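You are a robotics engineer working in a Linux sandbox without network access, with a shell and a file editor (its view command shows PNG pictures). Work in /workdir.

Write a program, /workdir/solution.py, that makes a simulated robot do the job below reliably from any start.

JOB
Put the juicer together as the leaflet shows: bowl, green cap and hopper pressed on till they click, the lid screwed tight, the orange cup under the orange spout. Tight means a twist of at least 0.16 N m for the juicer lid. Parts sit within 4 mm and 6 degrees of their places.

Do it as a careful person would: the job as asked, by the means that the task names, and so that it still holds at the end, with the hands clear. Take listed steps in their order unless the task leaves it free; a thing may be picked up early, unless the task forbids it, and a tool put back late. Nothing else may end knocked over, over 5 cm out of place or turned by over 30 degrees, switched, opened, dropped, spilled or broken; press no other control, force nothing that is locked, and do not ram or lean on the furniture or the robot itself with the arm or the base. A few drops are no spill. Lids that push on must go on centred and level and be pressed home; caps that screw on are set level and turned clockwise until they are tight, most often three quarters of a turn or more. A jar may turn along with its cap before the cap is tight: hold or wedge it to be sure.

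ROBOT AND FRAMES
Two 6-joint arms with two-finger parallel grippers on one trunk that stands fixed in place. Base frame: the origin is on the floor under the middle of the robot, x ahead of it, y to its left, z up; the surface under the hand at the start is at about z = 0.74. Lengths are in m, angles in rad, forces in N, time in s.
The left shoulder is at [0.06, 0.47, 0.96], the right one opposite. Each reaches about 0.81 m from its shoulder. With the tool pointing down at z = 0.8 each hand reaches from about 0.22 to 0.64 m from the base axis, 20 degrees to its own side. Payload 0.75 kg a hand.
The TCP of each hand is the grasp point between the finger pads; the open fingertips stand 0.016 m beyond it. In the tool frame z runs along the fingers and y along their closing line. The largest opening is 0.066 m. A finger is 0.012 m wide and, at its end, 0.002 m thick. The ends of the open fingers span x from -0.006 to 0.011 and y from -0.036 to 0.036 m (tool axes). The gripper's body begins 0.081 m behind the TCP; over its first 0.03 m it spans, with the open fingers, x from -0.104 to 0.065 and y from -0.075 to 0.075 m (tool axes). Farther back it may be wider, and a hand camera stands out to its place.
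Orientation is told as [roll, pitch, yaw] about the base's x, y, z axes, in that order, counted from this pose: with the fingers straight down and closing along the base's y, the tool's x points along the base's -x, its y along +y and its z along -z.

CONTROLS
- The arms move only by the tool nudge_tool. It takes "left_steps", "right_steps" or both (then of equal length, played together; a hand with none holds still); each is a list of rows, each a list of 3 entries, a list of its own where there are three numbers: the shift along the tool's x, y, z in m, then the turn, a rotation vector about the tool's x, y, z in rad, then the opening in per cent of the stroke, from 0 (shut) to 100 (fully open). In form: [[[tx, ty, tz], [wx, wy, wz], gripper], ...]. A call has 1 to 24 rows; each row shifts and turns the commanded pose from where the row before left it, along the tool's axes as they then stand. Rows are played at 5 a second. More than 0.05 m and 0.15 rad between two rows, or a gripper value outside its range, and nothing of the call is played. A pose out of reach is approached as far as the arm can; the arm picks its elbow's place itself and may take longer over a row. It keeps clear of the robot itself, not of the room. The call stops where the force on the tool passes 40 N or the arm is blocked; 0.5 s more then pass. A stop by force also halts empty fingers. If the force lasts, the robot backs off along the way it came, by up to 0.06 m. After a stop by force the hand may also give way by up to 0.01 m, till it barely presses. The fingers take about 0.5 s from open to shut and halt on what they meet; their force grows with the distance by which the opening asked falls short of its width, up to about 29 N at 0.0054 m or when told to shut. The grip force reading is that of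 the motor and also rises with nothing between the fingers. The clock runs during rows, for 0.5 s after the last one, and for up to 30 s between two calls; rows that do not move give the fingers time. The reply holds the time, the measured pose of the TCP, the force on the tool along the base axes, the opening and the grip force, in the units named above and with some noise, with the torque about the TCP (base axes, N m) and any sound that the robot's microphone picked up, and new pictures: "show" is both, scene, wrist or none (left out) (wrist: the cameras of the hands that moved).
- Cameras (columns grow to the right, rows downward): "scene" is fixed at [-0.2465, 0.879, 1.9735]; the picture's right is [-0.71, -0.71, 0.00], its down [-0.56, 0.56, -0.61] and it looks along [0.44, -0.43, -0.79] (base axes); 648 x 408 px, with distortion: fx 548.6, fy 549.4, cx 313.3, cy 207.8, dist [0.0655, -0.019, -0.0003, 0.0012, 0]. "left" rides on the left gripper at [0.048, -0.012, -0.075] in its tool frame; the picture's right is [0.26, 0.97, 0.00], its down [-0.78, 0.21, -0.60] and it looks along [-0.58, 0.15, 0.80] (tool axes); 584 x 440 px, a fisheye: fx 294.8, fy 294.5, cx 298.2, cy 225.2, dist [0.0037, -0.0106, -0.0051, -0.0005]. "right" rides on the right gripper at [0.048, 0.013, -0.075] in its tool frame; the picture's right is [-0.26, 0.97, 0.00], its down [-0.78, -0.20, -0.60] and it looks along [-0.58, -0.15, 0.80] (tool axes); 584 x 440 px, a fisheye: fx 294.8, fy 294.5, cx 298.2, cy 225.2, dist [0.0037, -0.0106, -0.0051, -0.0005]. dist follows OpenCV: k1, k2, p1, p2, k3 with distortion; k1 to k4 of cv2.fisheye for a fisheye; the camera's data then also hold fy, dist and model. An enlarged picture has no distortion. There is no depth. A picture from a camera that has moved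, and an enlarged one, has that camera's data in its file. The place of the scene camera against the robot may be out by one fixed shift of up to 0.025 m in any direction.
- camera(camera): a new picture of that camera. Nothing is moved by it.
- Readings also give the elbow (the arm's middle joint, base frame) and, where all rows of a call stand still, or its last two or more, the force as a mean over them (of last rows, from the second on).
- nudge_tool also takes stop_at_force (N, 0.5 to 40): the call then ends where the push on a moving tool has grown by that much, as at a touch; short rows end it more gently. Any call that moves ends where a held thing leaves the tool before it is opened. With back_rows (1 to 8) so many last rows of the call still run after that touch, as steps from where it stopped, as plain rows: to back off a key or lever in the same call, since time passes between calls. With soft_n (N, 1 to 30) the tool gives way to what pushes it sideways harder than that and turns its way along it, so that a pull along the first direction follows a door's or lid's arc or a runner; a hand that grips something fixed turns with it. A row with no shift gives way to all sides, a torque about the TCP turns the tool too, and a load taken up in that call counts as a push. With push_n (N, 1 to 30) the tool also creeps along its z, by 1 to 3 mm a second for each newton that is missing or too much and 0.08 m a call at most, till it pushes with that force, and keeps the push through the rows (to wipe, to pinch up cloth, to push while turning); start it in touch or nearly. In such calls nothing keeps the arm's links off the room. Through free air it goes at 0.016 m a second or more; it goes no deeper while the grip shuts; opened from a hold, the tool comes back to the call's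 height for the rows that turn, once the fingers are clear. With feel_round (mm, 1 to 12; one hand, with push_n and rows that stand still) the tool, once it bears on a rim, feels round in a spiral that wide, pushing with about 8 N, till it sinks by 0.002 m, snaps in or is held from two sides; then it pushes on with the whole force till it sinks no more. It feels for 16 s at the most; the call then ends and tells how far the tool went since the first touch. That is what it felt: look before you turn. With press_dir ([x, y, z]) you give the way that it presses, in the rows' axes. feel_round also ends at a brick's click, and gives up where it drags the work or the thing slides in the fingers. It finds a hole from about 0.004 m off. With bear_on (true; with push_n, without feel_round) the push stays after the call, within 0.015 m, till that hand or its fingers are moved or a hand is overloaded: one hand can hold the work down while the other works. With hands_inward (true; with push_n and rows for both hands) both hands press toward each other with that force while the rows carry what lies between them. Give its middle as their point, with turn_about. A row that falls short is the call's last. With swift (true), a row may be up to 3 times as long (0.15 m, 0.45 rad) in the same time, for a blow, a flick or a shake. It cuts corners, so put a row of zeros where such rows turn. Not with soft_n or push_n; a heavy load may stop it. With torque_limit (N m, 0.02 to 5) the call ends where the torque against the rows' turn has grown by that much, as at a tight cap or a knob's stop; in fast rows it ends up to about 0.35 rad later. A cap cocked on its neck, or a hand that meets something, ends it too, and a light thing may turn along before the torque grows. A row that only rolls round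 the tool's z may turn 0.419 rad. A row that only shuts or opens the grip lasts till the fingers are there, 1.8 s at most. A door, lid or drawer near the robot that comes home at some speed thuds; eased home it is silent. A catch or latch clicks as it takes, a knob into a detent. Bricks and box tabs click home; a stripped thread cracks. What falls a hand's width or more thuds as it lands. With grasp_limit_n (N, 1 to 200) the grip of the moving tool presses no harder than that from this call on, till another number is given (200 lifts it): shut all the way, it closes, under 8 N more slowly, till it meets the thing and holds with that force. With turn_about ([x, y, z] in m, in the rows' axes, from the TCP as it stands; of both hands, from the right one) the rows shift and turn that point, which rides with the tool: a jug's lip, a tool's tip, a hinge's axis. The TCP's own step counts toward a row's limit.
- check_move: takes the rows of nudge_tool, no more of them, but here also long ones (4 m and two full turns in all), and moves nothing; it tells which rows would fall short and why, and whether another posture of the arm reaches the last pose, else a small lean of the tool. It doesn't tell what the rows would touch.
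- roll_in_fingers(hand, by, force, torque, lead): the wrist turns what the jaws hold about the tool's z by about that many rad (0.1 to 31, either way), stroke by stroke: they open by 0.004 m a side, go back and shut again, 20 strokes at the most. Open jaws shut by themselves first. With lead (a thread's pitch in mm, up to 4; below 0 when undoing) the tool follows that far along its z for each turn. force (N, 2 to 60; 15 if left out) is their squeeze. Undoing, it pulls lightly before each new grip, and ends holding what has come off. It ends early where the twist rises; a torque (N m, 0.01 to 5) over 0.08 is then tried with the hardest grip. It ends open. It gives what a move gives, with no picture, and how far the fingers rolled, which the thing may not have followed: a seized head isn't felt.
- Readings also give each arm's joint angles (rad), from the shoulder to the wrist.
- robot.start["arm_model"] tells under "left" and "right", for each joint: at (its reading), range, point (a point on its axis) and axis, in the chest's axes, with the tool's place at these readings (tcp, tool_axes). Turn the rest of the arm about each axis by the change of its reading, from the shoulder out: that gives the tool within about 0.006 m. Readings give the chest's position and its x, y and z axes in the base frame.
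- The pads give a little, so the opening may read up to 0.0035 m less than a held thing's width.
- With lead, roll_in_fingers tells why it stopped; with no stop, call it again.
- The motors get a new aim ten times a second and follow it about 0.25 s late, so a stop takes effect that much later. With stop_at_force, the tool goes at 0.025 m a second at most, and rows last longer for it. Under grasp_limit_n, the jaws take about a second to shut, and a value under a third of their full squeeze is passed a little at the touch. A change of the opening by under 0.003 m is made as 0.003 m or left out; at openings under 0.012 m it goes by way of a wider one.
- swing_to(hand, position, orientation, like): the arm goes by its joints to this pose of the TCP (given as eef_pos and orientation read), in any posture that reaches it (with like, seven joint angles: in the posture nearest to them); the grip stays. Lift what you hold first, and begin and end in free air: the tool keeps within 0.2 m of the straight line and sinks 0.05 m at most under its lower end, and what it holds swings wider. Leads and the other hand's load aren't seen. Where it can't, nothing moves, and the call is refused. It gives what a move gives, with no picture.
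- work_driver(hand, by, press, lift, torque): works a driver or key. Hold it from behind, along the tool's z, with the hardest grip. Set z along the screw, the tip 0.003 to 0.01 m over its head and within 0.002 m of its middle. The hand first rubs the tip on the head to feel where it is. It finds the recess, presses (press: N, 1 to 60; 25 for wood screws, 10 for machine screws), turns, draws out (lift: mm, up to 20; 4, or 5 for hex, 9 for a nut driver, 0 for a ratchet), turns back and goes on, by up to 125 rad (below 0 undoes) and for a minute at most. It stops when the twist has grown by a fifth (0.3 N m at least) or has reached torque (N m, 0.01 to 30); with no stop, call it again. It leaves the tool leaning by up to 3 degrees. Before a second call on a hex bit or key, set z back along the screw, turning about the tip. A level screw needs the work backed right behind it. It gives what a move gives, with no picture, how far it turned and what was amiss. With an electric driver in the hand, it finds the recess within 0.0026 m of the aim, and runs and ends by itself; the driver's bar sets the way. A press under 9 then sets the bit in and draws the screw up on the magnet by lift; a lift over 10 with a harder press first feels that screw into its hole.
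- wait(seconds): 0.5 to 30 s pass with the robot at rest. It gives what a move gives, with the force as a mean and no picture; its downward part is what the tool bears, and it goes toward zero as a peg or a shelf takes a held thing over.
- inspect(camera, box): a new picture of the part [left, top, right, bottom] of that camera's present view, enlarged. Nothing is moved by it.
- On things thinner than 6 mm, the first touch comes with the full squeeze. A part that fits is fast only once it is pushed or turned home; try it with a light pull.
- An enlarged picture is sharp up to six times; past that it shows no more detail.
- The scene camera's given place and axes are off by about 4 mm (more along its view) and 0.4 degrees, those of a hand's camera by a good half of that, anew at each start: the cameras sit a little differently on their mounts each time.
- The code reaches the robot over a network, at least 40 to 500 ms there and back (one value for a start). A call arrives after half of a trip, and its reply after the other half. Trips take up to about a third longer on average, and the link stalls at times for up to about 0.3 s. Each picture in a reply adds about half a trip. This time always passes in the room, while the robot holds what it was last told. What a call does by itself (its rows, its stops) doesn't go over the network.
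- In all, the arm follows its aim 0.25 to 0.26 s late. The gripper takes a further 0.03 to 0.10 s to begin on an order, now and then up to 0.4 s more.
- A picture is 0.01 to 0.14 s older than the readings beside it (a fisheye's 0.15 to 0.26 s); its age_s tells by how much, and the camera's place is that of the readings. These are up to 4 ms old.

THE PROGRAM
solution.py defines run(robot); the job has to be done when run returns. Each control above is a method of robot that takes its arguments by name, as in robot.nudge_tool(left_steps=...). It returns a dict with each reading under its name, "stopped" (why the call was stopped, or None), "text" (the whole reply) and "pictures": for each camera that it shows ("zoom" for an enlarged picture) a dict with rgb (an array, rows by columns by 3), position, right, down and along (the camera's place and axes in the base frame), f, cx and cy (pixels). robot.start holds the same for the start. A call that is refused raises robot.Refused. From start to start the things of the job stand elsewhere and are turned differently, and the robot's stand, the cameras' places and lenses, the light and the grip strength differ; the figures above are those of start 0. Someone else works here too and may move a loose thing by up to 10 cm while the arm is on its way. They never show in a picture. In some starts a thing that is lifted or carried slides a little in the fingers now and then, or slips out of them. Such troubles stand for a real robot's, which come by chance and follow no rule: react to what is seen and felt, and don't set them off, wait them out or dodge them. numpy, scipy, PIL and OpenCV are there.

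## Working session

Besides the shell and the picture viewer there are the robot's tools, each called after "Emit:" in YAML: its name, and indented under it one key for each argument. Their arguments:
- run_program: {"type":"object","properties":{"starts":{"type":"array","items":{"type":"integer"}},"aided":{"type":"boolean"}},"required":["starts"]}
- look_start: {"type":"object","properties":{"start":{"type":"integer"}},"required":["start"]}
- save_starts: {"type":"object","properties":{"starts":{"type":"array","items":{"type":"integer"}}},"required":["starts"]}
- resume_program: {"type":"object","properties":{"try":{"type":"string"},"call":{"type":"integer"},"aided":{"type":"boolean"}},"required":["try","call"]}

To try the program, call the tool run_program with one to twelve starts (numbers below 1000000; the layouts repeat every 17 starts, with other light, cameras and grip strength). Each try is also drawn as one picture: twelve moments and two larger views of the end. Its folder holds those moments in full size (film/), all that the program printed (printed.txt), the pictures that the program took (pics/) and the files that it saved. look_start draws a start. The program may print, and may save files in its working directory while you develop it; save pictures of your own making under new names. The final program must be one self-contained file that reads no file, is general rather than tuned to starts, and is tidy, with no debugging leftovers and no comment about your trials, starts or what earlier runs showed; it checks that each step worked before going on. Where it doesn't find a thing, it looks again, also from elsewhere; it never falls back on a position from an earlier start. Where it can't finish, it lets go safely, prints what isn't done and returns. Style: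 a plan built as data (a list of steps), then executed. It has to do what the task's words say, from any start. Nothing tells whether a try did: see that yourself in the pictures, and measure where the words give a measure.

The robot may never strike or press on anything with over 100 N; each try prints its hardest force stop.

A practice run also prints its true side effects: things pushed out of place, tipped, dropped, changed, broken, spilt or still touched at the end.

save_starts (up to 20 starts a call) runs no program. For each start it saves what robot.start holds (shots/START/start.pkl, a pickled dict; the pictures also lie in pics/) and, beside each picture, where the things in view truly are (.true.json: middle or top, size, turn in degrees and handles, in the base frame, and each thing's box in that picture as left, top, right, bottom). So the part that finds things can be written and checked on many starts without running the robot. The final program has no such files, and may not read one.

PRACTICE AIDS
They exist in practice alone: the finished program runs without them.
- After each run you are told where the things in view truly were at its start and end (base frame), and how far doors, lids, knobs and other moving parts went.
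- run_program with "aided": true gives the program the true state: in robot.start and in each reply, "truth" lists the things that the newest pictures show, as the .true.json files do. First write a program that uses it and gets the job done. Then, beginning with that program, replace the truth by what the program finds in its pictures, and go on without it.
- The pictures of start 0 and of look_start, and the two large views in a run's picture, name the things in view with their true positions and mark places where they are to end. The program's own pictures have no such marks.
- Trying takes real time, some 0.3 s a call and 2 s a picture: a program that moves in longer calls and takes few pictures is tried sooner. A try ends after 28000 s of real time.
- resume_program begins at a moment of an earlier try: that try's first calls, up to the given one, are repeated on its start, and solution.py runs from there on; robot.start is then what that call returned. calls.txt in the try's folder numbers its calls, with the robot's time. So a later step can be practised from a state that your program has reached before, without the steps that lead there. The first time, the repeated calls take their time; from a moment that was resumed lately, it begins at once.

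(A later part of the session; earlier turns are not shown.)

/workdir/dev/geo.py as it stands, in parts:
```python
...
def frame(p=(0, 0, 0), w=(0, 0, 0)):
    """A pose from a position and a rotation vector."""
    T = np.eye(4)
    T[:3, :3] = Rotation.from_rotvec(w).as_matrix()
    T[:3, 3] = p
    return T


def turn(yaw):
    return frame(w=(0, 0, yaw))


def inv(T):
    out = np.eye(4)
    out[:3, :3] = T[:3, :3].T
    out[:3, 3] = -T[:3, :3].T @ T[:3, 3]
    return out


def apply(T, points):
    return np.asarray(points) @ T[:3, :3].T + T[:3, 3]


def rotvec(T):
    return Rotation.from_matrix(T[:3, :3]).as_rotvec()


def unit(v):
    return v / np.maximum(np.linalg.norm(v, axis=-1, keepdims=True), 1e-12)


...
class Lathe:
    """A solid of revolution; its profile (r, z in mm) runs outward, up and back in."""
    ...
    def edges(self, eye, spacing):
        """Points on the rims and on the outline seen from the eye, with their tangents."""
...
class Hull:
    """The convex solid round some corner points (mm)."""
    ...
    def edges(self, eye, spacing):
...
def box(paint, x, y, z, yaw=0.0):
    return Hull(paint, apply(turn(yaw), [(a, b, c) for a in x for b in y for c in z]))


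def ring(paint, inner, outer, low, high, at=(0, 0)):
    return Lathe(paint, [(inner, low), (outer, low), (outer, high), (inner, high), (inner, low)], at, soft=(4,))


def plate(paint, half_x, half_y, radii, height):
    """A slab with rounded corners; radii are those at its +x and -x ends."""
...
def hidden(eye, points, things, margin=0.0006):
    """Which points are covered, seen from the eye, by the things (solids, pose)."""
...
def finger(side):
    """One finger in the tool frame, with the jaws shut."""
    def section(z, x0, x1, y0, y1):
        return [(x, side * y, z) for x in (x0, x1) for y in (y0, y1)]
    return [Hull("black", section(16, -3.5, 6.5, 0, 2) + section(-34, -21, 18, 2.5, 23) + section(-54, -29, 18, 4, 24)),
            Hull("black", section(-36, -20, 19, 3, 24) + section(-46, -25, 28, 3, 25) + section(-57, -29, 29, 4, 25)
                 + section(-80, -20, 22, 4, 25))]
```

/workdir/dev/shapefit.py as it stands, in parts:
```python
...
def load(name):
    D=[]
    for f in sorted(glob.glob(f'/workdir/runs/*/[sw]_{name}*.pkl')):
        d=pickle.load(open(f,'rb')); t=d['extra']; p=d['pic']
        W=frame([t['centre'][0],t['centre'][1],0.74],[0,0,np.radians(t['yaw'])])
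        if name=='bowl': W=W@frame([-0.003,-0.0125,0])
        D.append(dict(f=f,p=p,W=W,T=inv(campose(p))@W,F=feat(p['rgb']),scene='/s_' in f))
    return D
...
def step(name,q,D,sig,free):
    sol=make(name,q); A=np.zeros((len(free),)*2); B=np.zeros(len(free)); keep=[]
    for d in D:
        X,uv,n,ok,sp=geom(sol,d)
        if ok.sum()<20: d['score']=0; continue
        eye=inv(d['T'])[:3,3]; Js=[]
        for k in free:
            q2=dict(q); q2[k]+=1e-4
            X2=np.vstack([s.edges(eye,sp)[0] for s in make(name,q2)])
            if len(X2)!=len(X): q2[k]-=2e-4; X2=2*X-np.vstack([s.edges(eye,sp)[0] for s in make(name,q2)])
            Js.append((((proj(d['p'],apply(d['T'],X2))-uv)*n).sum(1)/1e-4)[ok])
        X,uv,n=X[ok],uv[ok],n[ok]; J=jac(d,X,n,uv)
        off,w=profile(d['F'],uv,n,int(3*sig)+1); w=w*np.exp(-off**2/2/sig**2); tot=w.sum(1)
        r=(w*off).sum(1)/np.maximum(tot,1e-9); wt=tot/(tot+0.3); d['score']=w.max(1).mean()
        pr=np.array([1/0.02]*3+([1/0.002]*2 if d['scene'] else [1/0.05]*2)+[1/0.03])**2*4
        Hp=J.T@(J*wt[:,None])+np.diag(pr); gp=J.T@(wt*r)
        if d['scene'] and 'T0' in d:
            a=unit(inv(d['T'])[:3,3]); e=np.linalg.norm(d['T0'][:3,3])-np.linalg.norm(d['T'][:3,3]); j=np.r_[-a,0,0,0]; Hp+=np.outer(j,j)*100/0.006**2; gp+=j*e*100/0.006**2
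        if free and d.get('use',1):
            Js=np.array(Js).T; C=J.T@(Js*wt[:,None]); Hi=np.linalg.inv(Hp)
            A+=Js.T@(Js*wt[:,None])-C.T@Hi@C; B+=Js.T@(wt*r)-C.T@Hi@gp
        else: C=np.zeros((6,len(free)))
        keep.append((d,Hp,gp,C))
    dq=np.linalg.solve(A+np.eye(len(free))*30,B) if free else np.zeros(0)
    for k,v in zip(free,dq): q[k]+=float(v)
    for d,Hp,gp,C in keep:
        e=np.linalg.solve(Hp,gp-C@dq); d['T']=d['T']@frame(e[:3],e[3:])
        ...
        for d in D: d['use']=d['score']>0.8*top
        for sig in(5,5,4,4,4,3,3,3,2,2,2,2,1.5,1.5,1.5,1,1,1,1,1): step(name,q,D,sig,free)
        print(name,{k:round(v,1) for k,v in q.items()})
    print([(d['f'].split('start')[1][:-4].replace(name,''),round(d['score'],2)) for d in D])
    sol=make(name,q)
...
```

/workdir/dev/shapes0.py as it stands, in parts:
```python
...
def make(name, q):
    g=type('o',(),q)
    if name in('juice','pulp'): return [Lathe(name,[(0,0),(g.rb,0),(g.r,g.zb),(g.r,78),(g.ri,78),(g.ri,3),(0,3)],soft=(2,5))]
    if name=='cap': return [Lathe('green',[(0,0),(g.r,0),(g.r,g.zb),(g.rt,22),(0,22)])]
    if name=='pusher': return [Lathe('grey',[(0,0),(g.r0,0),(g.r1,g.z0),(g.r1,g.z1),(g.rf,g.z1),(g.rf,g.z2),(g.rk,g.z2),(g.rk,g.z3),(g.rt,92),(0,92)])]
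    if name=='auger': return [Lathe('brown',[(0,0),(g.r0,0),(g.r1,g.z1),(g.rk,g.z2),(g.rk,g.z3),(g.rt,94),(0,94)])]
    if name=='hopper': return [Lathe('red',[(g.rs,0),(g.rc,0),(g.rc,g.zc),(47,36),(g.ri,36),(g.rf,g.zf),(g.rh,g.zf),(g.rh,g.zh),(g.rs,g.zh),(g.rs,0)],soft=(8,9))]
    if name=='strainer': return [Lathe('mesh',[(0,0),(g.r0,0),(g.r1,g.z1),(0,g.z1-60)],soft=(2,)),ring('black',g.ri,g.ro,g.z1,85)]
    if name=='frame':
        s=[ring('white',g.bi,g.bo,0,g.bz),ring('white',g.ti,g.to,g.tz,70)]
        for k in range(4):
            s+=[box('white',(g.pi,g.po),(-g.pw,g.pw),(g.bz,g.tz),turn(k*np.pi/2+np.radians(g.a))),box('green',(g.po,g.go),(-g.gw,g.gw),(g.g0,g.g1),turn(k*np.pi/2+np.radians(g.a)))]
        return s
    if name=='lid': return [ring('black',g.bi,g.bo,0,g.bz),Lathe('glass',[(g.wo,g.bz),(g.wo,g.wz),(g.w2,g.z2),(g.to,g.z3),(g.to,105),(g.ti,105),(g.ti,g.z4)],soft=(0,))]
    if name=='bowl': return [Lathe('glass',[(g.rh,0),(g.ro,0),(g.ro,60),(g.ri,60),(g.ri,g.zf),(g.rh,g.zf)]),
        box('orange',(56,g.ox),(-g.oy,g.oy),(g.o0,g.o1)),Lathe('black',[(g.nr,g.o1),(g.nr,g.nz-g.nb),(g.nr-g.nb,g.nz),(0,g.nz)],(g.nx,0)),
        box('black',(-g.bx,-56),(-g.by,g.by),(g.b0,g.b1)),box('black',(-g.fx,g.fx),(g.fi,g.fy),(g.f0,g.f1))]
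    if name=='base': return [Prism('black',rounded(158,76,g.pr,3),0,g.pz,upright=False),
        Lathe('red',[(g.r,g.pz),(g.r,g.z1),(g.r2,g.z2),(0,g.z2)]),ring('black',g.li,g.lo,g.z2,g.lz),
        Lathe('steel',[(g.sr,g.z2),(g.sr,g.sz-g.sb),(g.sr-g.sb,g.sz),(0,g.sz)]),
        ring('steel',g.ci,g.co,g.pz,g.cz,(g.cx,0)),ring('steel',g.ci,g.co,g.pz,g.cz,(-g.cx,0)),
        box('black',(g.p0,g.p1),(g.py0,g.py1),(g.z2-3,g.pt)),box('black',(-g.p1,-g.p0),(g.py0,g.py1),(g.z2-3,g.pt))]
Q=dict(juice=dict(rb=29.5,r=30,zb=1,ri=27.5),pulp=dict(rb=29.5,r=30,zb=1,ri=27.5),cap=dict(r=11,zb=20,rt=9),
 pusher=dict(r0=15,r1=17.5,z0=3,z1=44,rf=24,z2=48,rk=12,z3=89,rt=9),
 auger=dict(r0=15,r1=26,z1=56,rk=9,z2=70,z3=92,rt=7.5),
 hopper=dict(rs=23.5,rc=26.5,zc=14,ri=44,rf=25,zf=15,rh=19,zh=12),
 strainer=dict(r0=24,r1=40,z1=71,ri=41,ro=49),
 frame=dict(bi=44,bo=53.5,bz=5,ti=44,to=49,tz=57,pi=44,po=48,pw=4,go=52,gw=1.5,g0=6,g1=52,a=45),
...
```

View /workdir/v/a.png

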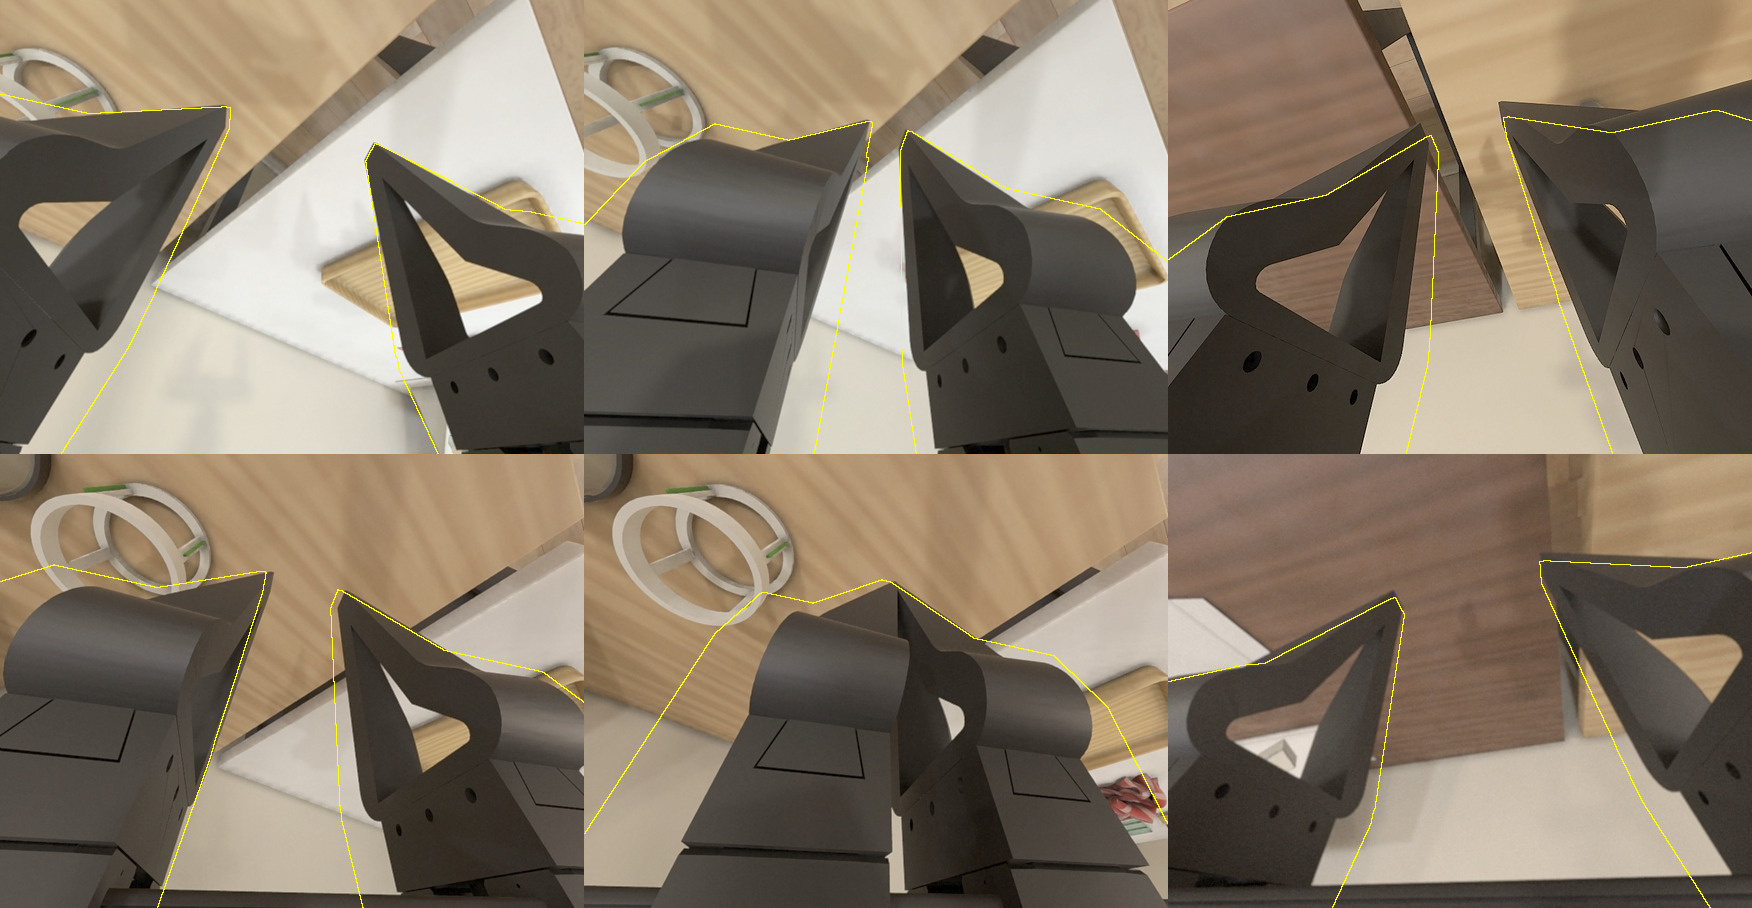

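View /workdir/v/b.png

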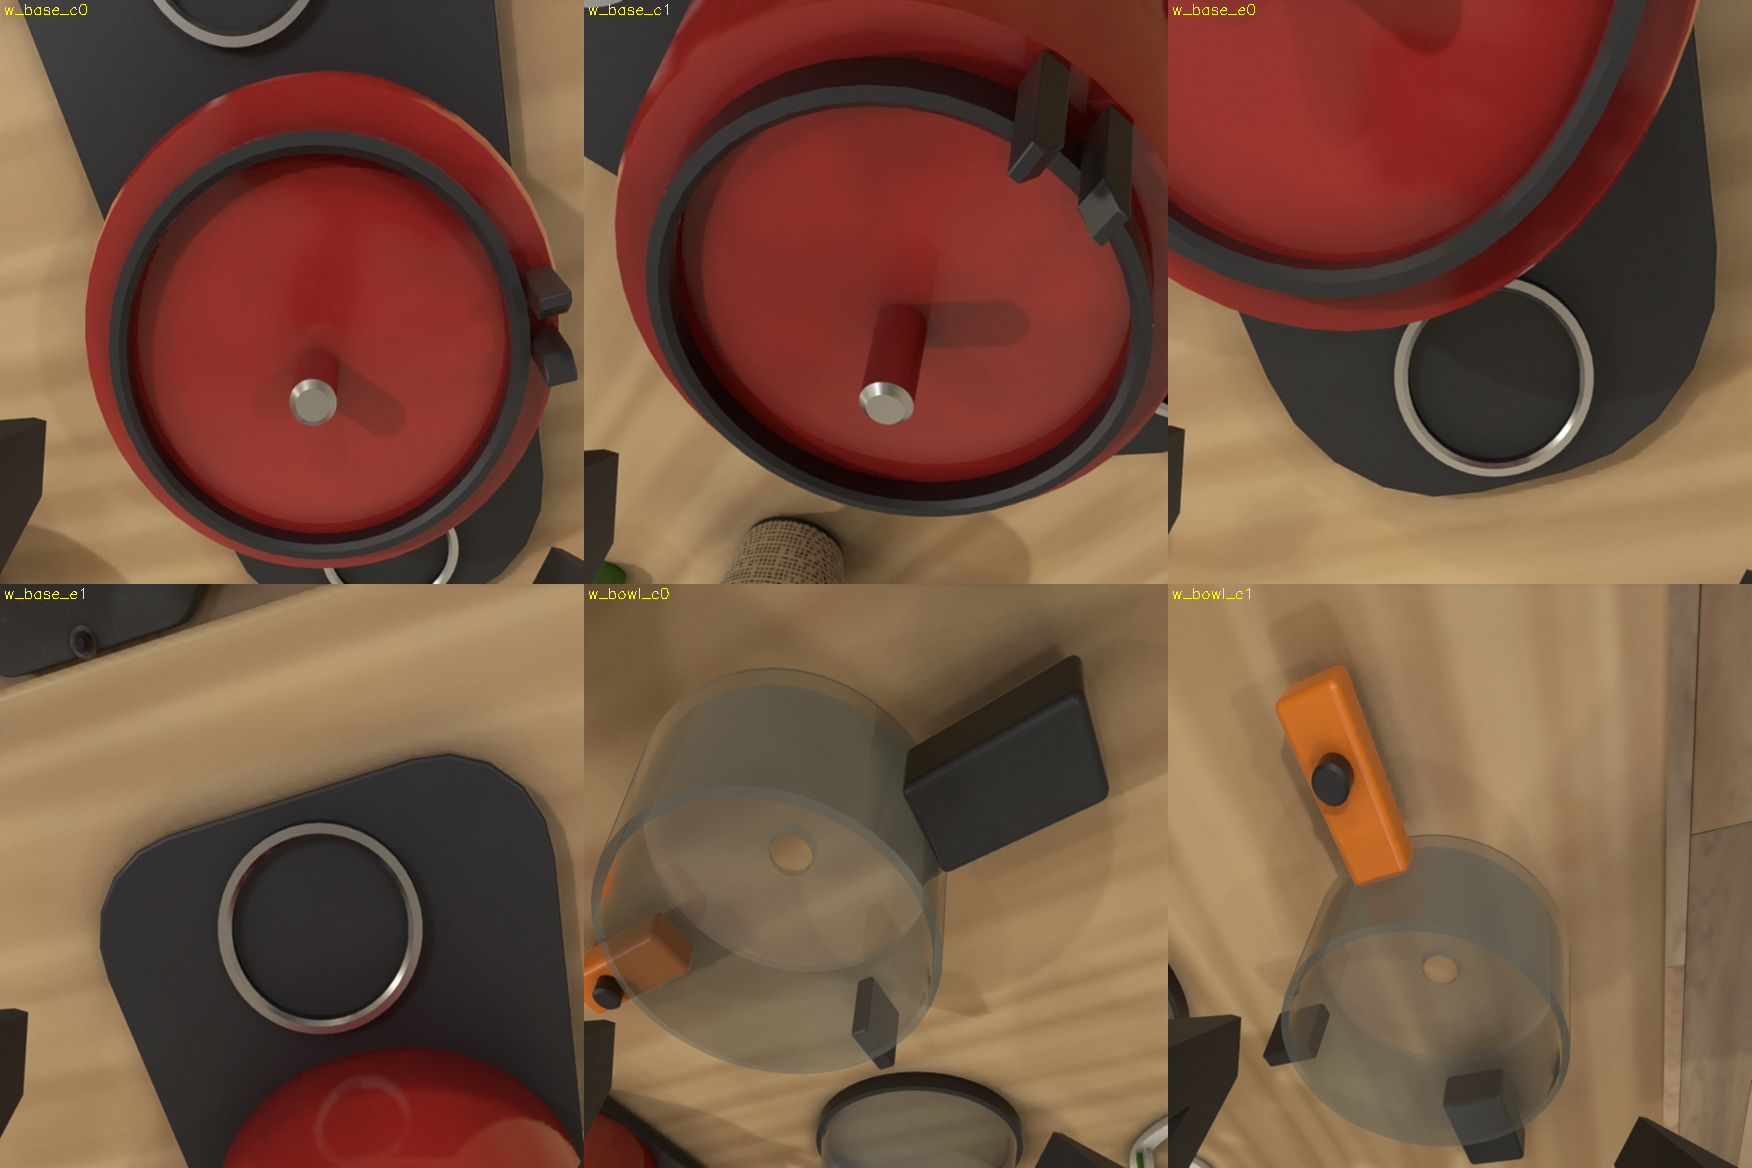

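```bash
cd /workdir/dev; python3 - <<'E'
s=open('shapes0.py').read()
a=s.index("    if name=='lid'"); b=s.index("Q=dict(")
s=s[:a]+'''    if name=='lid': return [ring('black',g.bi,g.bo,0,g.bz),Lathe('glass',[(g.wo,g.bz),(g.wo,g.wz),(g.to,g.z3),(g.to,105),(g.ti,105),(g.ti,g.z3)],soft=(0,))]
    if name=='bowl': return [Lathe('glass',[(g.rh2,0),(g.ro,0),(g.ro,60),(g.ri,60),(g.ri,g.zf),(g.rh,g.zf)]),
        box('orange',(g.oi,g.ox),(-g.oy,g.oy),(g.o0,g.o1)),Lathe('black',[(g.nr,g.o1),(g.nr,g.nz-1),(g.nr-1,g.nz),(0,g.nz)],(g.nx,0)),
        box('black',(-g.bx,-g.bi),(-g.by,g.by),(g.b0,g.b1)),box('black',(-g.fx,g.fx),(g.fi,g.fy),(g.f0,g.f1))]
    if name=='base':
        def seat(x): return Lathe('steel',[(g.ci,g.pz),(g.co,g.pz),(g.co,g.cz),(g.cm,g.cz),(g.ci,g.cz0),(g.ci,g.pz)],(x,0),soft=(0,1,3,5))
        def prong(s): return Hull('black',[(s*x,y,z) for y in(g.py0,g.py1) for x,z in((g.p0,g.z2-2),(g.p1,g.z2-2),(g.p0,g.pm),(g.p1,125),(g.p1-2,125))])
        return [plate('black',g.hx,g.hy,(g.pr,g.pr2),g.pz),
        Lathe('red',[(g.r,g.pz),(g.r,g.z1),(g.r2,g.z2),(0,g.z2)],soft=(2,)),Lathe('black',[(g.lo,g.z2),(g.lo,g.lz),(g.lm,g.lz),(g.li,g.lz0),(g.li,g.z2)]),
        Lathe('steel',[(g.sr,g.z2),(g.sr,g.sz0),(g.st,g.sz),(0,g.sz)]),seat(g.cx),seat(-g.cx2),prong(1),prong(-1)]
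'''+s[b:]
s=s.replace("turn(k*np.pi/2+np.radians(g.a))","k*np.pi/2+np.pi/4").replace("Lathe('mesh',[(0,0),(g.r0,0),(g.r1,g.z1),(0,g.z1-60)],soft=(2,)),ring('black',g.ri,g.ro,g.z1,85)","Lathe('mesh',[(g.r0,g.z0),(g.r1,g.z1)],soft=(0,1)),Lathe('black',[(0,0),(g.r0,0),(g.r0,g.z0),(0,g.z0)]),Lathe('black',[(g.r1,g.z1),(g.ro,g.z1),(g.ro,85),(g.ri,85),(g.r1,g.z1)],soft=(4,))")
s+='''
Q['juice']=dict(rb=26.5,r=28,zb=1.5,ri=25.5); Q['pulp']=dict(Q['juice'])
Q['lid']=dict(bi=58.5,bo=62.5,bz=10,wo=56.5,wz=44,z3=56,to=23.2,ti=20.2)
Q['strainer']=dict(r0=25.5,z0=3,r1=38.5,z1=72,ri=40.7,ro=48.6)
Q['bowl']=dict(rh=8,rh2=9,ro=57.5,ri=54.5,zf=4,oi=56,ox=113.5,oy=10.2,o0=11,o1=24.5,nr=6,nz=33,nx=95,bi=56,bx=107,by=15.3,b0=9,b1=32.4,fx=3.5,fi=57,fy=81.5,f0=14,f1=43)
Q['base']=dict(hx=158,hy=76,pr=55,pr2=36,pz=7,r=75,z1=86,r2=69,z2=92,li=59,lm=61.5,lo=64.5,lz0=98,lz=101,sr=7,sz0=118.5,sz=121,st=4.7,ci=30.5,cm=33,co=35,cz0=11,cz=13,cx=117,cx2=117,p0=5,p1=11,pm=116,py0=65,py1=74)
Q['frame']=dict(bi=44.3,bo=53.6,bz=6.8,ti=44.3,to=50.1,tz=56,pi=44.3,po=49,pw=4.2,go=52,gw=1.6,g0=7,g1=54)
Q['hopper']=dict(rs=24,rc=27,zc=13,ri=44,rf=26,zf=15,rh=19.5,zh=12)
'''
open('shapes0.py','w').write(s)
s=open('shapefit.py').read()
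s=s.replace("for sig in(5,5,4,4,4,3,3,3,2,2,2,2,1.5,1.5,1.5,1,1,1,1,1)","for sig in (2,2,2,1.5,1.5,1.5,1.5,1.2,1.2,1.2,1.2,1,1,1,1,1,1)")
s=s.replace("B+=Js.T@(wt*r)-C.T@Hi@gp","B+=Js.T@(wt*r)-C.T@Hi@gp").replace("            Js.append(","            if len(X2)!=len(X): X2=X\n            Js.append(").replace("q2[k]-=2e-4; X2=2*X-np.vstack([s.edges(eye,sp)[0] for s in make(name,q2)])","X2=X")
s=s.replace("round(d['score'],2)) for d in D])","round(float(d['score']),2)) for d in D] if 0 else [round(float(d['score']),2) for d in D])")
open('shapefit.py','w').write(s)
E
export OMP_NUM_THREADS=1; (for n in juice pulp hopper strainer frame lid bowl; do rm -f ../v/fit_${n}_*; python3 shapefit.py $n - ; done) & (rm -f ../v/fit_base_*; python3 shapefit.py base hx,hy;  python3 rzmap.py base 50 80 80 110;  python3 rzmap.py base 25 40 0 20 117 ); wait; python3 rzmap.py lid 10 70 -10 115; python3 rzmap.py bowl 2 70 -10 70; ls ../v/fit_base* ../v/fit_bowl*
```

```text
juice {'rb': 25.4, 'r': 27.8, 'zb': 1.6, 'ri': 25.4}
[0.39, 0.61, 0.74, 0.55, 0.49, 0.58, 0.52, 0.52, 0.8]
pulp {'rb': 26.7, 'r': 27.9, 'zb': 2.6, 'ri': 25.6}
[0.38, 0.58, 0.63, 0.52, 0.46, 0.88, 0.42, 0.51, 0.75]
hopper {'rs': 25.0, 'rc': 27.5, 'zc': 13.0, 'ri': 43.9, 'rf': 26.1, 'zf': 14.9, 'rh': 19.4, 'zh': 12.1}
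[0.86, 0.86, 0.87, 0.5, 0.87, 0.92, 0.37, 0.86, 0.9]
strainer {'r0': 24.7, 'z0': 2.9, 'r1': 38.3, 'z1': 72.1, 'ri': 40.7, 'ro': 48.7}
[0.51, 0.4, 0.83, 0.8, 0.82, 0.78, 0.76]
frame {'bi': 44.3, 'bo': 53.6, 'bz': 6.8, 'ti': 44.3, 'to': 50.1, 'tz': 55.8, 'pi': 44.2, 'po': 48.6, 'pw': 4.2, 'go': 51.2, 'gw': 1.8, 'g0': 6.1, 'g1': 54.3}
[0.2, 0.51, 0.66, 0.61, 0.56, 0.57, 0.62, 0.35, 0.56]
lid {'bi': 59.0, 'bo': 62.4, 'bz': 9.9, 'wo': 55.9, 'wz': 42.8, 'z3': 56.0, 'to': 23.0, 'ti': 19.9}
[0.19, 0.56, 0.53, 0.65, 0.57, 0.53, 0.65, 0.6, 0.58, 0.51, 0.55, 0.3, 0.54]
base {'hx': 158, 'hy': 76, 'pr': 59.6, 'pr2': 36.2, 'pz': 6.7, 'r': 74.5, 'z1': 90.2, 'r2': 69.0, 'z2': 91.3, 'li': 59.1, 'lm': 61.0, 'lo': 64.0, 'lz0': 98.7, 'lz': 101.0, 'sr': 6.8, 'sz0': 118.9, 'sz': 121.4, 'st': 4.9, 'ci': 29.3, 'cm': 33.0, 'co': 33.3, 'cz0': 10.1, 'cz': 13.5, 'cx': 118.2, 'cx2': 118.4, 'p0': 5.2, 'p1': 11.9, 'pm': 114.3, 'py0': 64.8, 'py1': 72.5}
[0.66, 0.66, 0.71, 0.76, 0.72, 0.72, 0.75, 0.8, 0.73, 0.69, 0.76, 0.45, 0.7, 0.74, 0.68, 0.75, 0.35, 0.74, 0.7, 0.67, 0.65]
base [(59.0, 98.75, 1.0), (64.0, 100.75, 0.99), (74.0, 91.25, 0.78), (65.0, 93.5, 0.49), (59.0, 91.5, 0.47), (75.5, 87.75, 0.42), (62.75, 88.0, 0.36), (59.25, 83.25, 0.33), (76.25, 80.25, 0.25), (63.25, 80.0, 0.21), (61.0, 101.25, 0.2), (65.75, 85.25, 0.16), (58.25, 105.5, 0.11), (69.25, 82.25, 0.11)]
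base []
bowl {'rh': 8.0, 'rh2': 9.4, 'ro': 57.9, 'ri': 55.0, 'zf': 4.8, 'oi': 56.5, 'ox': 113.4, 'oy': 10.2, 'o0': 12.8, 'o1': 26.3, 'nr': 5.6, 'nz': 36.0, 'nx': 92.2, 'bi': 56.5, 'bx': 107.8, 'by': 15.5, 'b0': 13.5, 'b1': 32.0, 'fx': 3.7, 'fi': 57.5, 'fy': 81.4, 'f0': 13.4, 'f1': 42.8}
[0.57, 0.61, 0.62, 0.71, 0.6, 0.62, 0.68, 0.54, 0.64, 0.6, 0.55, 0.58, 0.6]
lid [(56.0, 43.0, 1.0), (23.0, 105.0, 0.97), (62.5, 9.75, 0.96), (20.0, 56.0, 0.83), (20.0, 105.0, 0.66), (59.0, 10.0, 0.56), (62.5, 0.0, 0.56), (23.0, 56.0, 0.31), (55.5, 9.75, 0.31), (21.75, 54.0, 0.29), (62.0, 13.75, 0.24), (53.0, 43.0, 0.24), (23.25, 60.5, 0.23), (53.25, 46.25, 0.18)]
bowl [(58.0, 60.0, 1.0), (8.0, 4.75, 0.94), (55.0, 59.75, 0.6), (55.0, 5.0, 0.46), (55.5, 62.0, 0.44), (9.75, 0.0, 0.41), (54.5, 2.5, 0.36), (58.0, 1.25, 0.27), (57.25, -1.25, 0.27), (58.25, 34.0, 0.12), (58.75, 31.25, 0.1), (6.0, -5.75, 0.1), (58.25, 11.75, 0.1), (58.75, 28.25, 0.1)]
../v/fit_base_s16.png
../v/fit_base_s2.png
../v/fit_base_s4.png
../v/fit_base_w0.png
../v/fit_base_w1.png
../v/fit_base_w10.png
../v/fit_base_w11.png
../v/fit_base_w12.png
../v/fit_base_w13.png
../v/fit_base_w14.png
../v/fit_base_w15.png
../v/fit_base_w17.png
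../v/fit_base_w18.png
../v/fit_base_w19.png
../v/fit_base_w20.png
../v/fit_base_w3.png
../v/fit_base_w5.png
../v/fit_base_w6.png
../v/fit_base_w7.png
../v/fit_base_w8.png
../v/fit_base_w9.png
../v/fit_bowl_s0.png
../v/fit_bowl_s1.png
../v/fit_bowl_s10.png
../v/fit_bowl_w11.png
../v/fit_bowl_w12.png
../v/fit_bowl_w2.png
../v/fit_bowl_w3.png
../v/fit_bowl_w4.png
../v/fit_bowl_w5.png
../v/fit_bowl_w6.png
../v/fit_bowl_w7.png
../v/fit_bowl_w8.png
../v/fit_bowl_w9.png/workdir/dev/rzmap.py:16: RuntimeWarning: invalid value encountered in divide
  acc+=m/m.max()
/workdir/dev/rzmap.py:20: RuntimeWarning: invalid value encountered in cast
  im=((acc-acc.min())/(acc.max()-acc.min())*255).astype(np.uint8)[::-1]; im=cv2.applyColorMap(im,cv2.COLORMAP_INFERNO)
```

```bash
cd /workdir/dev; cat > parts.py <<'E'
from geo import *


# --------------------------------------------------------------------- parts
# Each part stands on z = 0 with its axis through the origin.

def cup(paint):
    return [Lathe(paint, [(0, 0), (26.5, 0), (28, 2), (28, 78), (25.5, 78), (25.5, 3), (0, 3)], soft=(2, 5))]


def cup_ring(x):
    return Lathe("steel", [(33.4, 7), (33.4, 13.3), (31.3, 13.3), (29.3, 10.5), (29.3, 7)], (x, 0), soft=(0, 2, 4))


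def prong(side):
    return Hull("black", [(side * x, y, z) for y in (64.8, 72.6)
                          for x, z in ((5.2, 89), (11.9, 89), (5.2, 114.5), (11.9, 125), (9.9, 125))])


SHAPES = {
    "base": [plate("black", 158, 76, (60, 36), 7),
             Lathe("red", [(74.7, 7), (74.7, 89), (73.5, 91.3), (0, 91.3)], soft=(1,)),
             Lathe("black", [(64, 91.3), (64, 101), (61, 101), (59, 98.7), (59, 91.3)]),
             Lathe("steel", [(6.9, 91.3), (6.9, 119), (4.9, 121.4), (0, 121.4)], soft=(0,)),
             cup_ring(118.3), cup_ring(-118.3), prong(1), prong(-1)],
    "juice cup": cup("orange"),
    "pulp cup": cup("black"),
    "bowl": [Lathe("glass", [(9.5, 0), (58, 0), (58, 60), (55, 60), (55, 5), (8, 5)]),
             box("orange", (56.5, 113.4), (-10.2, 10.2), (12.8, 26.3)),
             Lathe("black", [(5.7, 26.3), (5.7, 35), (4.7, 36), (0, 36)], (92.2, 0)),
             box("black", (-107.8, -56.5), (-15.5, 15.5), (13, 32)),
             box("black", (-3.7, 3.7), (57.5, 81.4), (13.4, 42.8))],
    "cap": [Lathe("green", [(0, 0), (11, 0), (11, 20), (9, 22), (0, 22)])],
    "wiper": [ring("white", 44.3, 53.6, 0, 6.8), ring("white", 44.3, 50.1, 56, 70)],
    "strainer": [Lathe("black", [(0, 0), (24.8, 0), (24.8, 3), (0, 3)]),
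                 Lathe("mesh", [(24.8, 3), (38.3, 72)], soft=(0, 1)),
                 Lathe("black", [(38.3, 72), (48.7, 72), (48.7, 85), (40.7, 85), (38.3, 72)], soft=(4,))],
    "auger": [Lathe("brown", [(0, 0), (15.5, 0), (26.7, 56.7), (9.7, 69.8), (9.7, 91.8), (7.8, 94), (0, 94)])],
    "lid": [ring("black", 59, 62.5, 0, 10),
            Lathe("glass", [(56, 10), (56, 43), (23, 56), (23, 105), (20, 105), (20, 56)], soft=(0,))],
    "hopper": [Lathe("red", [(24.5, 0), (27.3, 0), (27.3, 13), (47, 36), (44, 36), (26, 15), (19.5, 15),
                             (19.5, 12), (24.5, 12), (24.5, 0)], soft=(8, 9))],
    "pusher": [Lathe("grey", [(0, 0), (14, 0), (18, 3.5), (18, 45), (24, 45), (24, 49), (12.5, 49),
                              (12.5, 88.5), (10, 92), (0, 92)])],
}
E
cat > vis.py <<'E'
from parts import *


# -------------------------------------------------------------------- vision

def adjoint(T):
    """Carries small motions (shift, turn) from the frame T into its parent."""
    R, p = T[:3, :3], T[:3, 3]
    return np.block([[R, np.cross(p, R.T).T], [np.zeros((3, 3)), R]])


def doubt(T, shift, tilt):
    """The covariance of a pose that is unsure by so much along and about its own axes."""
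    A = adjoint(T) * np.r_[np.ones(3) * shift, np.ones(3) * tilt]
    return A @ A.T + 1e-12 * np.eye(6)


def moved(T, twist):
    """The pose T after a small motion that is given in its parent frame."""
    own = adjoint(inv(T)) @ twist
    return T @ frame(own[:3], own[3:])


def difference(T, origin):
    """The small motion, in the parent frame, that takes origin to T."""
    own = inv(origin) @ T
    return adjoint(origin) @ np.r_[own[:3, 3], rotvec(own)]


def camera_pose(picture):
    u, _, v = np.linalg.svd(np.array([picture["right"], picture["down"], picture["along"]]).T)
    T = frame(picture["position"])
    T[:3, :3] = u @ v
    return T


class View:
    """An undistorted picture, as brightness and two colour contrasts on a log scale."""

    def __init__(self, picture):
        self.pose = camera_pose(picture)
        self.f = picture["f"]
        self.centre = np.array([picture["cx"], picture["cy"]])
        rgb = cv2.GaussianBlur(picture["rgb"].astype(np.float32), (0, 0), 0.8)
        r, g, b = np.log(rgb + 0.2 * np.percentile(rgb, 75) + 3).transpose(2, 0, 1)
        self.colour = np.dstack([(r + g + b) / 3, 2 * (r - b), 2.5 * (g - (r + b) / 2)]).astype(np.float32)
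        self.size = np.array(self.colour.shape[1::-1])
        self.rgb = picture["rgb"]

    def project(self, points):
        return points[..., :2] / np.maximum(points[..., 2:], 1e-3) * self.f + self.centre

    def shows(self, pixels):
        return ((pixels > 2) & (pixels < self.size - 3)).all(-1)

    @cached_property
    def edge_maps(self):
        """Edge strength in eight directions, at half size, for each width of blur."""
        small = cv2.GaussianBlur(self.colour, (0, 0), 0.9)[::2, ::2]
        gx, gy = (cv2.Sobel(small, -1, *d) / 8 for d in ((1, 0), (0, 1)))
        strength = [np.linalg.norm(gx * np.cos(a) + gy * np.sin(a), axis=2) for a in np.arange(8) * np.pi / 8]
        maps = {blur: [] for blur in BLURS}
        for k in range(8):
            g = np.maximum(strength[k] - 1.5 * strength[k - 4], 0).astype(np.float32) ** 2
            g /= g + 0.025 ** 2
            for blur in BLURS:
                peak = cv2.GaussianBlur(g, (0, 0), blur / 2) - cv2.GaussianBlur(g, (0, 0), 4 + blur)
                maps[blur].append(np.pad(peak, 1))
        return {blur: np.array(m) for blur, m in maps.items()}

    def edges_across(self, pixels, normals, reach):
        """Offsets and strengths of the picture's edges along each normal."""
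        d = np.arange(-reach - 1, reach + 1.01, 0.5)
        line = pixels[:, None] + normals[:, None] * d[:, None]
        colour = sum(cv2.remap(self.colour, (line + normals[:, None, ::-1] * (s, -s)).astype(np.float32), None,
                               cv2.INTER_LINEAR, borderMode=cv2.BORDER_REPLICATE) for s in (-1.3, 0, 1.3)) / 3
        g = np.linalg.norm(colour[:, 2:] - colour[:, :-2], axis=2)
        a, b, c = g[:, :-2], g[:, 1:-1], g[:, 2:]
        peak = (b > a) & (b >= c)
        offsets = d[2:-2] + 0.25 * peak * (a - c) / np.minimum(a - 2 * b + c, -1e-9)
        return offsets, peak * b ** 3 / (b ** 3 + 0.035 ** 3)


BLURS = (7, 3.5, 1.8)
Fit = namedtuple("Fit", "pose cov score count")


def outline(view, things, T, blockers):
    """The visible edge points of things at the camera-frame pose T: pixels, normals and their rates of change."""
    points, tangents = [], []
    placed = [(solids, T @ pose) for solids, pose in things]
    for solids, pose in placed:
        spacing = max(4 * pose[2, 3] / view.f, 0.0006)
        for solid in solids:
            p, t = solid.edges(inv(pose)[:3, 3], spacing)
            points.append(apply(pose, p))
            tangents.append(t @ pose[:3, :3].T)
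    points, tangents = np.vstack(points), np.vstack(tangents)
    keep = view.shows(view.project(points)) & (points[:, 2] > 0.02)
    keep[keep] = ~hidden(np.zeros(3), points[keep], placed + list(blockers))
    points, tangents = points[keep], tangents[keep]
    pixels = view.project(points)
    normals = unit(view.project(points + 1e-4 * tangents) - pixels)[:, ::-1] * (1, -1)
    by_point = np.zeros((len(points), 2, 3))
    by_point[:, 0, 0] = by_point[:, 1, 1] = 1
    by_point[:, :, 2] = -points[:, :2] / points[:, 2:]
    by_point *= view.f / points[:, 2, None, None]
    return pixels, normals, np.concatenate([by_point, np.cross(points[:, None], by_point)], 2)


def search(view, things, T, cov, blockers, keep=3):
    """A few likely poses within the doubt cov, found by a swarm that narrows step by step."""
    pixels, normals, rates = outline(view, things, T, blockers)
    if len(pixels) < 20:
        return []
    rng = np.random.default_rng(0)
    some = rng.permutation(len(pixels))[:220]
    pixels, normals, rates = pixels[some], normals[some], rates[some]
    root = np.linalg.cholesky(cov)
    _, spread, axes = np.linalg.svd(np.einsum("ni,nij->nj", normals, rates) @ root, full_matrices=False)
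    spread, basis = spread / np.sqrt(len(pixels)) + 1e-9, root @ axes.T
    shifts = (rates @ basis).astype(np.float32).reshape(-1, 6) / 2
    bins = np.round(np.arctan2(normals[:, 1], normals[:, 0]) / (np.pi / 8)).astype(int) % 8
    swarm = rng.normal(size=(int(np.clip(3 * spread[0] * spread[1], 600, 12000)), 6)) * [1.4, 1.4, 1, 1, 1, 1]
    for blur in np.repeat([b for b in BLURS if b < 2 * spread[0] or b == BLURS[-1]], 3):
        maps = view.edge_maps[blur]
        at = ((swarm.astype(np.float32) @ shifts.T).reshape(len(swarm), -1, 2) + (pixels / 2 + 1.5)).astype(int)
        score = maps[bins, at[..., 1].clip(0, maps.shape[1] - 1), at[..., 0].clip(0, maps.shape[2] - 1)].mean(1)
        order = np.argsort(-score * np.exp(-0.008 * (swarm ** 2).sum(1)))[:400]
        best = swarm[order]
        apart = np.linalg.norm((best[:, None] - best) * spread, axis=2)
        best = best[np.tril(apart < 1.5 * blur, -1).sum(1) < 6][:60]
        jitter = np.minimum(0.6 * blur / spread, 0.6) * rng.normal(size=(20, len(best), 6))
        swarm = np.vstack([best, (best + jitter).reshape(-1, 6)])
    picked = []
    for z in best:
        if len(picked) < keep and all(np.linalg.norm((z - other) * spread) > 2.5 for other in picked):
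            picked.append(z)
    return [moved(T, basis @ z) for z in picked]


def refine(view, things, T, prior, cov, blockers):
    """Draws the outline on to the nearest edges of the picture."""
    firm = np.linalg.inv(cov)
    for widths in ((3, 2.5, 2, 1.5), (1.5, 1.2, 1, 1, 0.9, 0.9)):
        pixels, normals, rates = outline(view, things, T, blockers)
        if len(pixels) < 20:
            return Fit(prior, cov, 0.0, 0)
        J = np.einsum("ni,nij->nj", normals, rates)
        offsets, strengths = view.edges_across(pixels, normals, int(3 * widths[0]))
        away, twist = difference(T, prior), np.zeros(6)
        for width in widths:
            pull = strengths * np.exp(-0.5 * ((offsets - (J @ twist)[:, None]) / width) ** 2)
            total = pull.sum(1) + 1e-9
            weight = total / (total + 0.25) * min(0.5, 100 / len(J))
            information = J.T @ (J * weight[:, None]) + firm
            twist = np.linalg.solve(information, J.T @ (weight * (pull * offsets).sum(1) / total) - firm @ away)
        T = moved(T, twist)
    away = difference(T, prior)
    return Fit(T, np.linalg.inv(information), pull.max(1).mean() - 0.002 * away @ firm @ away, len(J))


def fit(view, things, prior, cov, blockers=()):
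    """The camera-frame pose at which the things' edges best match the picture."""
    fits = [refine(view, things, T, prior, cov, blockers) for T in search(view, things, prior, cov, blockers)]
    return max(fits, key=lambda f: f.score, default=Fit(prior, cov, 0.0, 0))
E
sed -i '1i from collections import namedtuple\nfrom functools import cached_property\n' geo.py
cat > armerr.py <<'E'
import pickle,time,sys
from vis import *
from dl import pose
def overlay(view,things,T,blockers=()):
    im=view.rgb[...,::-1].copy(); px,_,_=outline(view,things,T,blockers)
    for u in np.round(px).astype(int): im[u[1],u[0]:u[0]+2]=(0,255,255)
    return im
if __name__=='__main__':
  for st in (4,21,12):
    d=pickle.load(open(f'../runs/007_start{st}/log.pkl','rb')); t=d['base']
    W=frame([*t['centre'][:2],0.74],[0,0,np.radians(t['yaw'])]); out=[]; t0=time.time()
    for k,e in enumerate(d['log']):
        v=View(e['pic']); p,R=pose(e,'left'); T=frame(p); T[:3,:3]=R; C=inv(v.pose)@T
        bl=[(finger(s),C@frame([0,s*0.033,0])) for s in(-1,1)]
        cov=doubt(C@frame([0,0,-0.1]),0.008,0.04)
        f=fit(v,[(SHAPES['base'],np.eye(4))],inv(v.pose)@W,cov,bl)
        Tt=W@inv(f.pose)@C; E=inv(T)@Tt
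        sd=np.sqrt(np.diag(adjoint(inv(C))@f.cov@adjoint(inv(C)).T))
        if st==4 and k<24 or k%6==0: print(st,k,round(float(f.score),2),f.count,np.round((Tt[:3,3]-p)*1000,1),np.round(np.degrees(R@rotvec(E)),2),np.round(e['left_joint angles'],2), np.round(sd*[1e3,1e3,1e3,57,57,57],2) if k==0 else '')
        out.append(dict(Tt=Tt,T=T,score=f.score,q=e['left_joint angles'],cmd=e['cmd'],force=e['left_wrist_force']))
        if k%12==0: cv2.imwrite(f'../v/o_{st}_{k}.png',overlay(v,[(SHAPES['base'],np.eye(4))],f.pose,bl))
    print(time.time()-t0, sorted(round(float(o['score']),2) for o in out)[:8])
    pickle.dump(dict(out=out,model=d['model']),open(f'err_{st}.pkl','wb'))
E
OMP_NUM_THREADS=1 python3 armerr.py
```

```text
4 0 0.74 1278 [-0.4 -2.7 -4.6] [1.59 1.25 1.09] [0.29 0.08 0.   1.77 0.14 1.09 0.23] [0.34 0.32 0.25 0.09 0.1  0.08]
4 1 0.74 1344 [-0.6 -2.5 -4.5] [1.59 1.18 1.17] [0.3  0.08 0.   1.75 0.12 1.12 0.24] 
4 2 0.75 1332 [-0.7 -2.8 -4.7] [1.6  1.32 1.05] [0.29 0.08 0.   1.76 0.18 1.11 0.18] 
4 3 0.75 1314 [-0.5 -2.5 -4.8] [1.6  1.26 1.06] [0.31 0.08 0.   1.78 0.17 1.11 0.2 ] 
4 4 0.75 1304 [-0.5 -2.3 -4.7] [1.63 1.22 1.11] [0.32 0.07 0.   1.76 0.15 1.12 0.2 ] 
4 5 0.75 1286 [-0.8 -2.5 -4.5] [1.69 1.28 1.1 ] [0.32 0.07 0.   1.76 0.17 1.12 0.2 ] 
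4 6 0.77 1166 [ 0.8 -2.4 -3.8] [1.78 0.77 1.42] [0.37 0.17 0.   1.59 0.02 1.26 0.63] 
4 7 0.78 1155 [ 1.3 -2.2 -3.9] [1.7  0.71 1.48] [ 0.39  0.17  0.    1.59 -0.03  1.26  0.69] 
4 8 0.78 1149 [ 1.4 -2.4 -3.9] [1.8  0.7  1.47] [ 0.39  0.17  0.    1.57 -0.02  1.29  0.71] 
4 9 0.78 1137 [ 1.  -2.8 -4. ] [1.84 0.85 1.54] [0.32 0.22 0.   1.5  0.02 1.31 0.65] 
4 10 0.78 1153 [ 1.1 -2.9 -4. ] [1.84 0.79 1.54] [ 0.32  0.22  0.    1.52 -0.    1.29  0.65] 
4 11 0.78 1162 [ 1.  -2.6 -4. ] [1.8  0.86 1.47] [0.32 0.22 0.   1.53 0.   1.3  0.65] 
4 12 0.76 1069 [-2.1  1.1 -3. ] [2.24 0.26 1.7 ] [ 0.43  0.42  0.    1.22 -0.02  1.59 -0.87] 
4 13 0.77 1080 [-1.8  1.1 -2.8] [2.26 0.26 1.65] [ 0.44  0.42  0.    1.24 -0.04  1.58 -0.83] 
4 14 0.75 1055 [-1.7  1.1 -2.8] [2.39 0.21 1.68] [ 0.44  0.42  0.    1.23 -0.02  1.63 -0.82] 
4 15 0.79 1100 [-1.8  1.2 -2.2] [2.42 0.26 1.54] [ 0.44  0.42  0.    1.28  0.    1.59 -0.81] 
4 16 0.78 1075 [-1.8  1.1 -2.6] [2.45 0.32 1.6 ] [ 0.44  0.43  0.    1.22  0.02  1.65 -0.82] 
4 17 0.78 1072 [-1.7  1.1 -2.6] [2.46 0.33 1.62] [ 0.44  0.43  0.    1.22  0.02  1.65 -0.84] 
4 18 0.77 1076 [-2.   1.6 -3.4] [1.99 0.3  1.66] [ 0.52  0.23  0.    1.56 -0.14  1.29 -0.66] 
4 19 0.78 1073 [-1.5  1.1 -4. ] [1.81 0.05 1.63] [ 0.52  0.21  0.    1.57 -0.13  1.28 -0.64] 
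4 20 0.78 1082 [-1.3  1.4 -3.8] [1.82 0.07 1.63] [ 0.53  0.2   0.    1.59 -0.14  1.27 -0.62] 
4 21 0.77 1039 [-1.6  1.4 -3.9] [1.78 0.   1.67] [ 0.54  0.21  0.    1.48 -0.14  1.36 -0.61] 
4 22 0.77 1047 [-1.4  1.  -4. ] [1.81 0.11 1.67] [ 0.52  0.21  0.    1.48 -0.12  1.34 -0.64] 
4 23 0.77 1081 [-1.6  1.  -3. ] [1.81 0.16 1.65] [ 0.52  0.21  0.    1.52 -0.11  1.3  -0.64] 
4 24 0.76 1069 [-1.2 -0.9 -3.2] [2.13 0.35 1.56] [ 0.45  0.33  0.    1.35 -0.05  1.47 -0.22] 
4 30 0.78 1105 [ 2.5 -2.6 -3.8] [1.95 0.5  1.59] [ 0.42  0.22  0.    1.56 -0.05  1.29  1.16] 
4 36 0.78 1088 [-2.5  1.1 -3.4] [2.33 0.78 1.51] [ 0.34  0.4   0.    1.25  0.1   1.57 -1.  ] 
4 42 0.77 1110 [-1.9  1.  -3.2] [2.17 0.42 1.59] [ 0.42  0.36  0.    1.34 -0.    1.48 -0.9 ] 
4 48 0.78 1061 [-1.1  3.3 -4.4] [1.74 0.59 1.4 ] [ 0.42  0.15  0.    1.65 -0.    1.22 -1.47] 
4 54 0.76 1034 [-1.5  2.5 -3.8] [1.95 0.51 1.46] [ 0.41  0.25  0.    1.47  0.01  1.39 -1.38] 
11.83169412612915 [0.74, 0.74, 0.75, 0.75, 0.75, 0.75, 0.75, 0.75]
21 0 0.75 1300 [ 1.   1.8 -5.9] [1.31 1.39 1.02] [0.29 0.07 0.   1.78 0.15 1.08 0.22] [0.34 0.31 0.24 0.09 0.1  0.08]
21 6 0.77 1158 [ 1.3  2.3 -4.8] [1.51 0.89 1.37] [0.37 0.16 0.   1.6  0.02 1.26 0.62] 
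21 12 0.75 1067 [ 2.3  2.8 -3.8] [2.38 0.37 1.68] [ 0.43  0.41  0.    1.23 -0.01  1.58 -0.87] 
21 18 0.77 1065 [ 2.9  2.9 -3.9] [1.9  0.13 1.64] [ 0.52  0.22  0.    1.57 -0.14  1.28 -0.66] 
21 24 0.75 1071 [ 2.4  2.8 -4. ] [2.06 0.51 1.64] [ 0.44  0.32  0.    1.36 -0.05  1.47 -0.22] 
21 30 0.78 1106 [ 1.4  2.3 -4.7] [1.61 0.44 1.56] [ 0.42  0.22  0.    1.56 -0.05  1.3   1.17] 
21 36 0.78 1083 [ 2.   2.2 -4.7] [2.46 0.81 1.59] [ 0.34  0.4   0.    1.25  0.1   1.57 -1.  ] 
21 42 0.77 1107 [ 2.4  2.6 -4.3] [2.28 0.45 1.56] [ 0.42  0.36  0.    1.35 -0.01  1.48 -0.89] 
21 48 0.77 1062 [ 2.8  2.9 -4.9] [1.86 0.55 1.49] [ 0.42  0.15  0.    1.65  0.    1.22 -1.48] 
21 54 0.76 1037 [ 2.5  2.6 -4.8] [2.14 0.54 1.49] [ 0.4   0.25  0.    1.48  0.02  1.38 -1.39] 
12.681478500366211 [0.73, 0.74, 0.74, 0.74, 0.74, 0.75, 0.75, 0.75]
12 0 0.68 1127 [-2.1 -0.7 -2.2] [-2.75  0.06  1.57] [0.46 0.1  0.   1.74 0.11 1.07 0.41] [0.34 0.49 0.27 0.17 0.11 0.12]
12 6 0.74 1059 [-3.  -1.1 -3.5] [-2.87  0.4   1.12] [0.52 0.22 0.   1.52 0.   1.28 0.77] 
12 12 0.69 1151 [-2.6 -1.4 -4.3] [-2.95  0.38  0.65] [ 0.55  0.48  0.    1.12 -0.    1.63 -0.75] 
12 18 0.74 1150 [-3.9 -1.3 -4.9] [-2.75  0.71  0.93] [ 0.66  0.3   0.    1.46 -0.15  1.34 -0.52] 
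12 24 0.73 1081 [-3.2 -1.4 -4.4] [-2.9   0.5   0.79] [ 0.57  0.39  0.    1.26 -0.04  1.51 -0.1 ] 
12 30 0.75 1125 [-3.7 -1.3 -4.3] [-2.97  0.62  1.04] [ 0.56  0.27  0.    1.48 -0.07  1.33  1.31] 
12 36 0.74 1176 [-2.1 -1.4 -3. ] [-3.06  0.07  0.89] [ 0.47  0.45  0.    1.17  0.12  1.59 -0.87] 
12 42 0.71 1179 [-2.7 -1.5 -4.1] [-2.94  0.35  0.87] [ 0.55  0.42  0.    1.26  0.    1.51 -0.77] 
12 48 0.73 1232 [-2.8 -1.4 -3.4] [-2.9   0.35  1.14] [ 0.57  0.21  0.    1.57 -0.02  1.24 -1.32] 
12 54 0.72 1194 [-2.6 -1.7 -3.8] [-2.97  0.31  0.94] [ 0.55  0.3   0.    1.4   0.01  1.4  -1.25] 
11.57049298286438 [0.67, 0.68, 0.68, 0.68, 0.69, 0.69, 0.69, 0.69]
```

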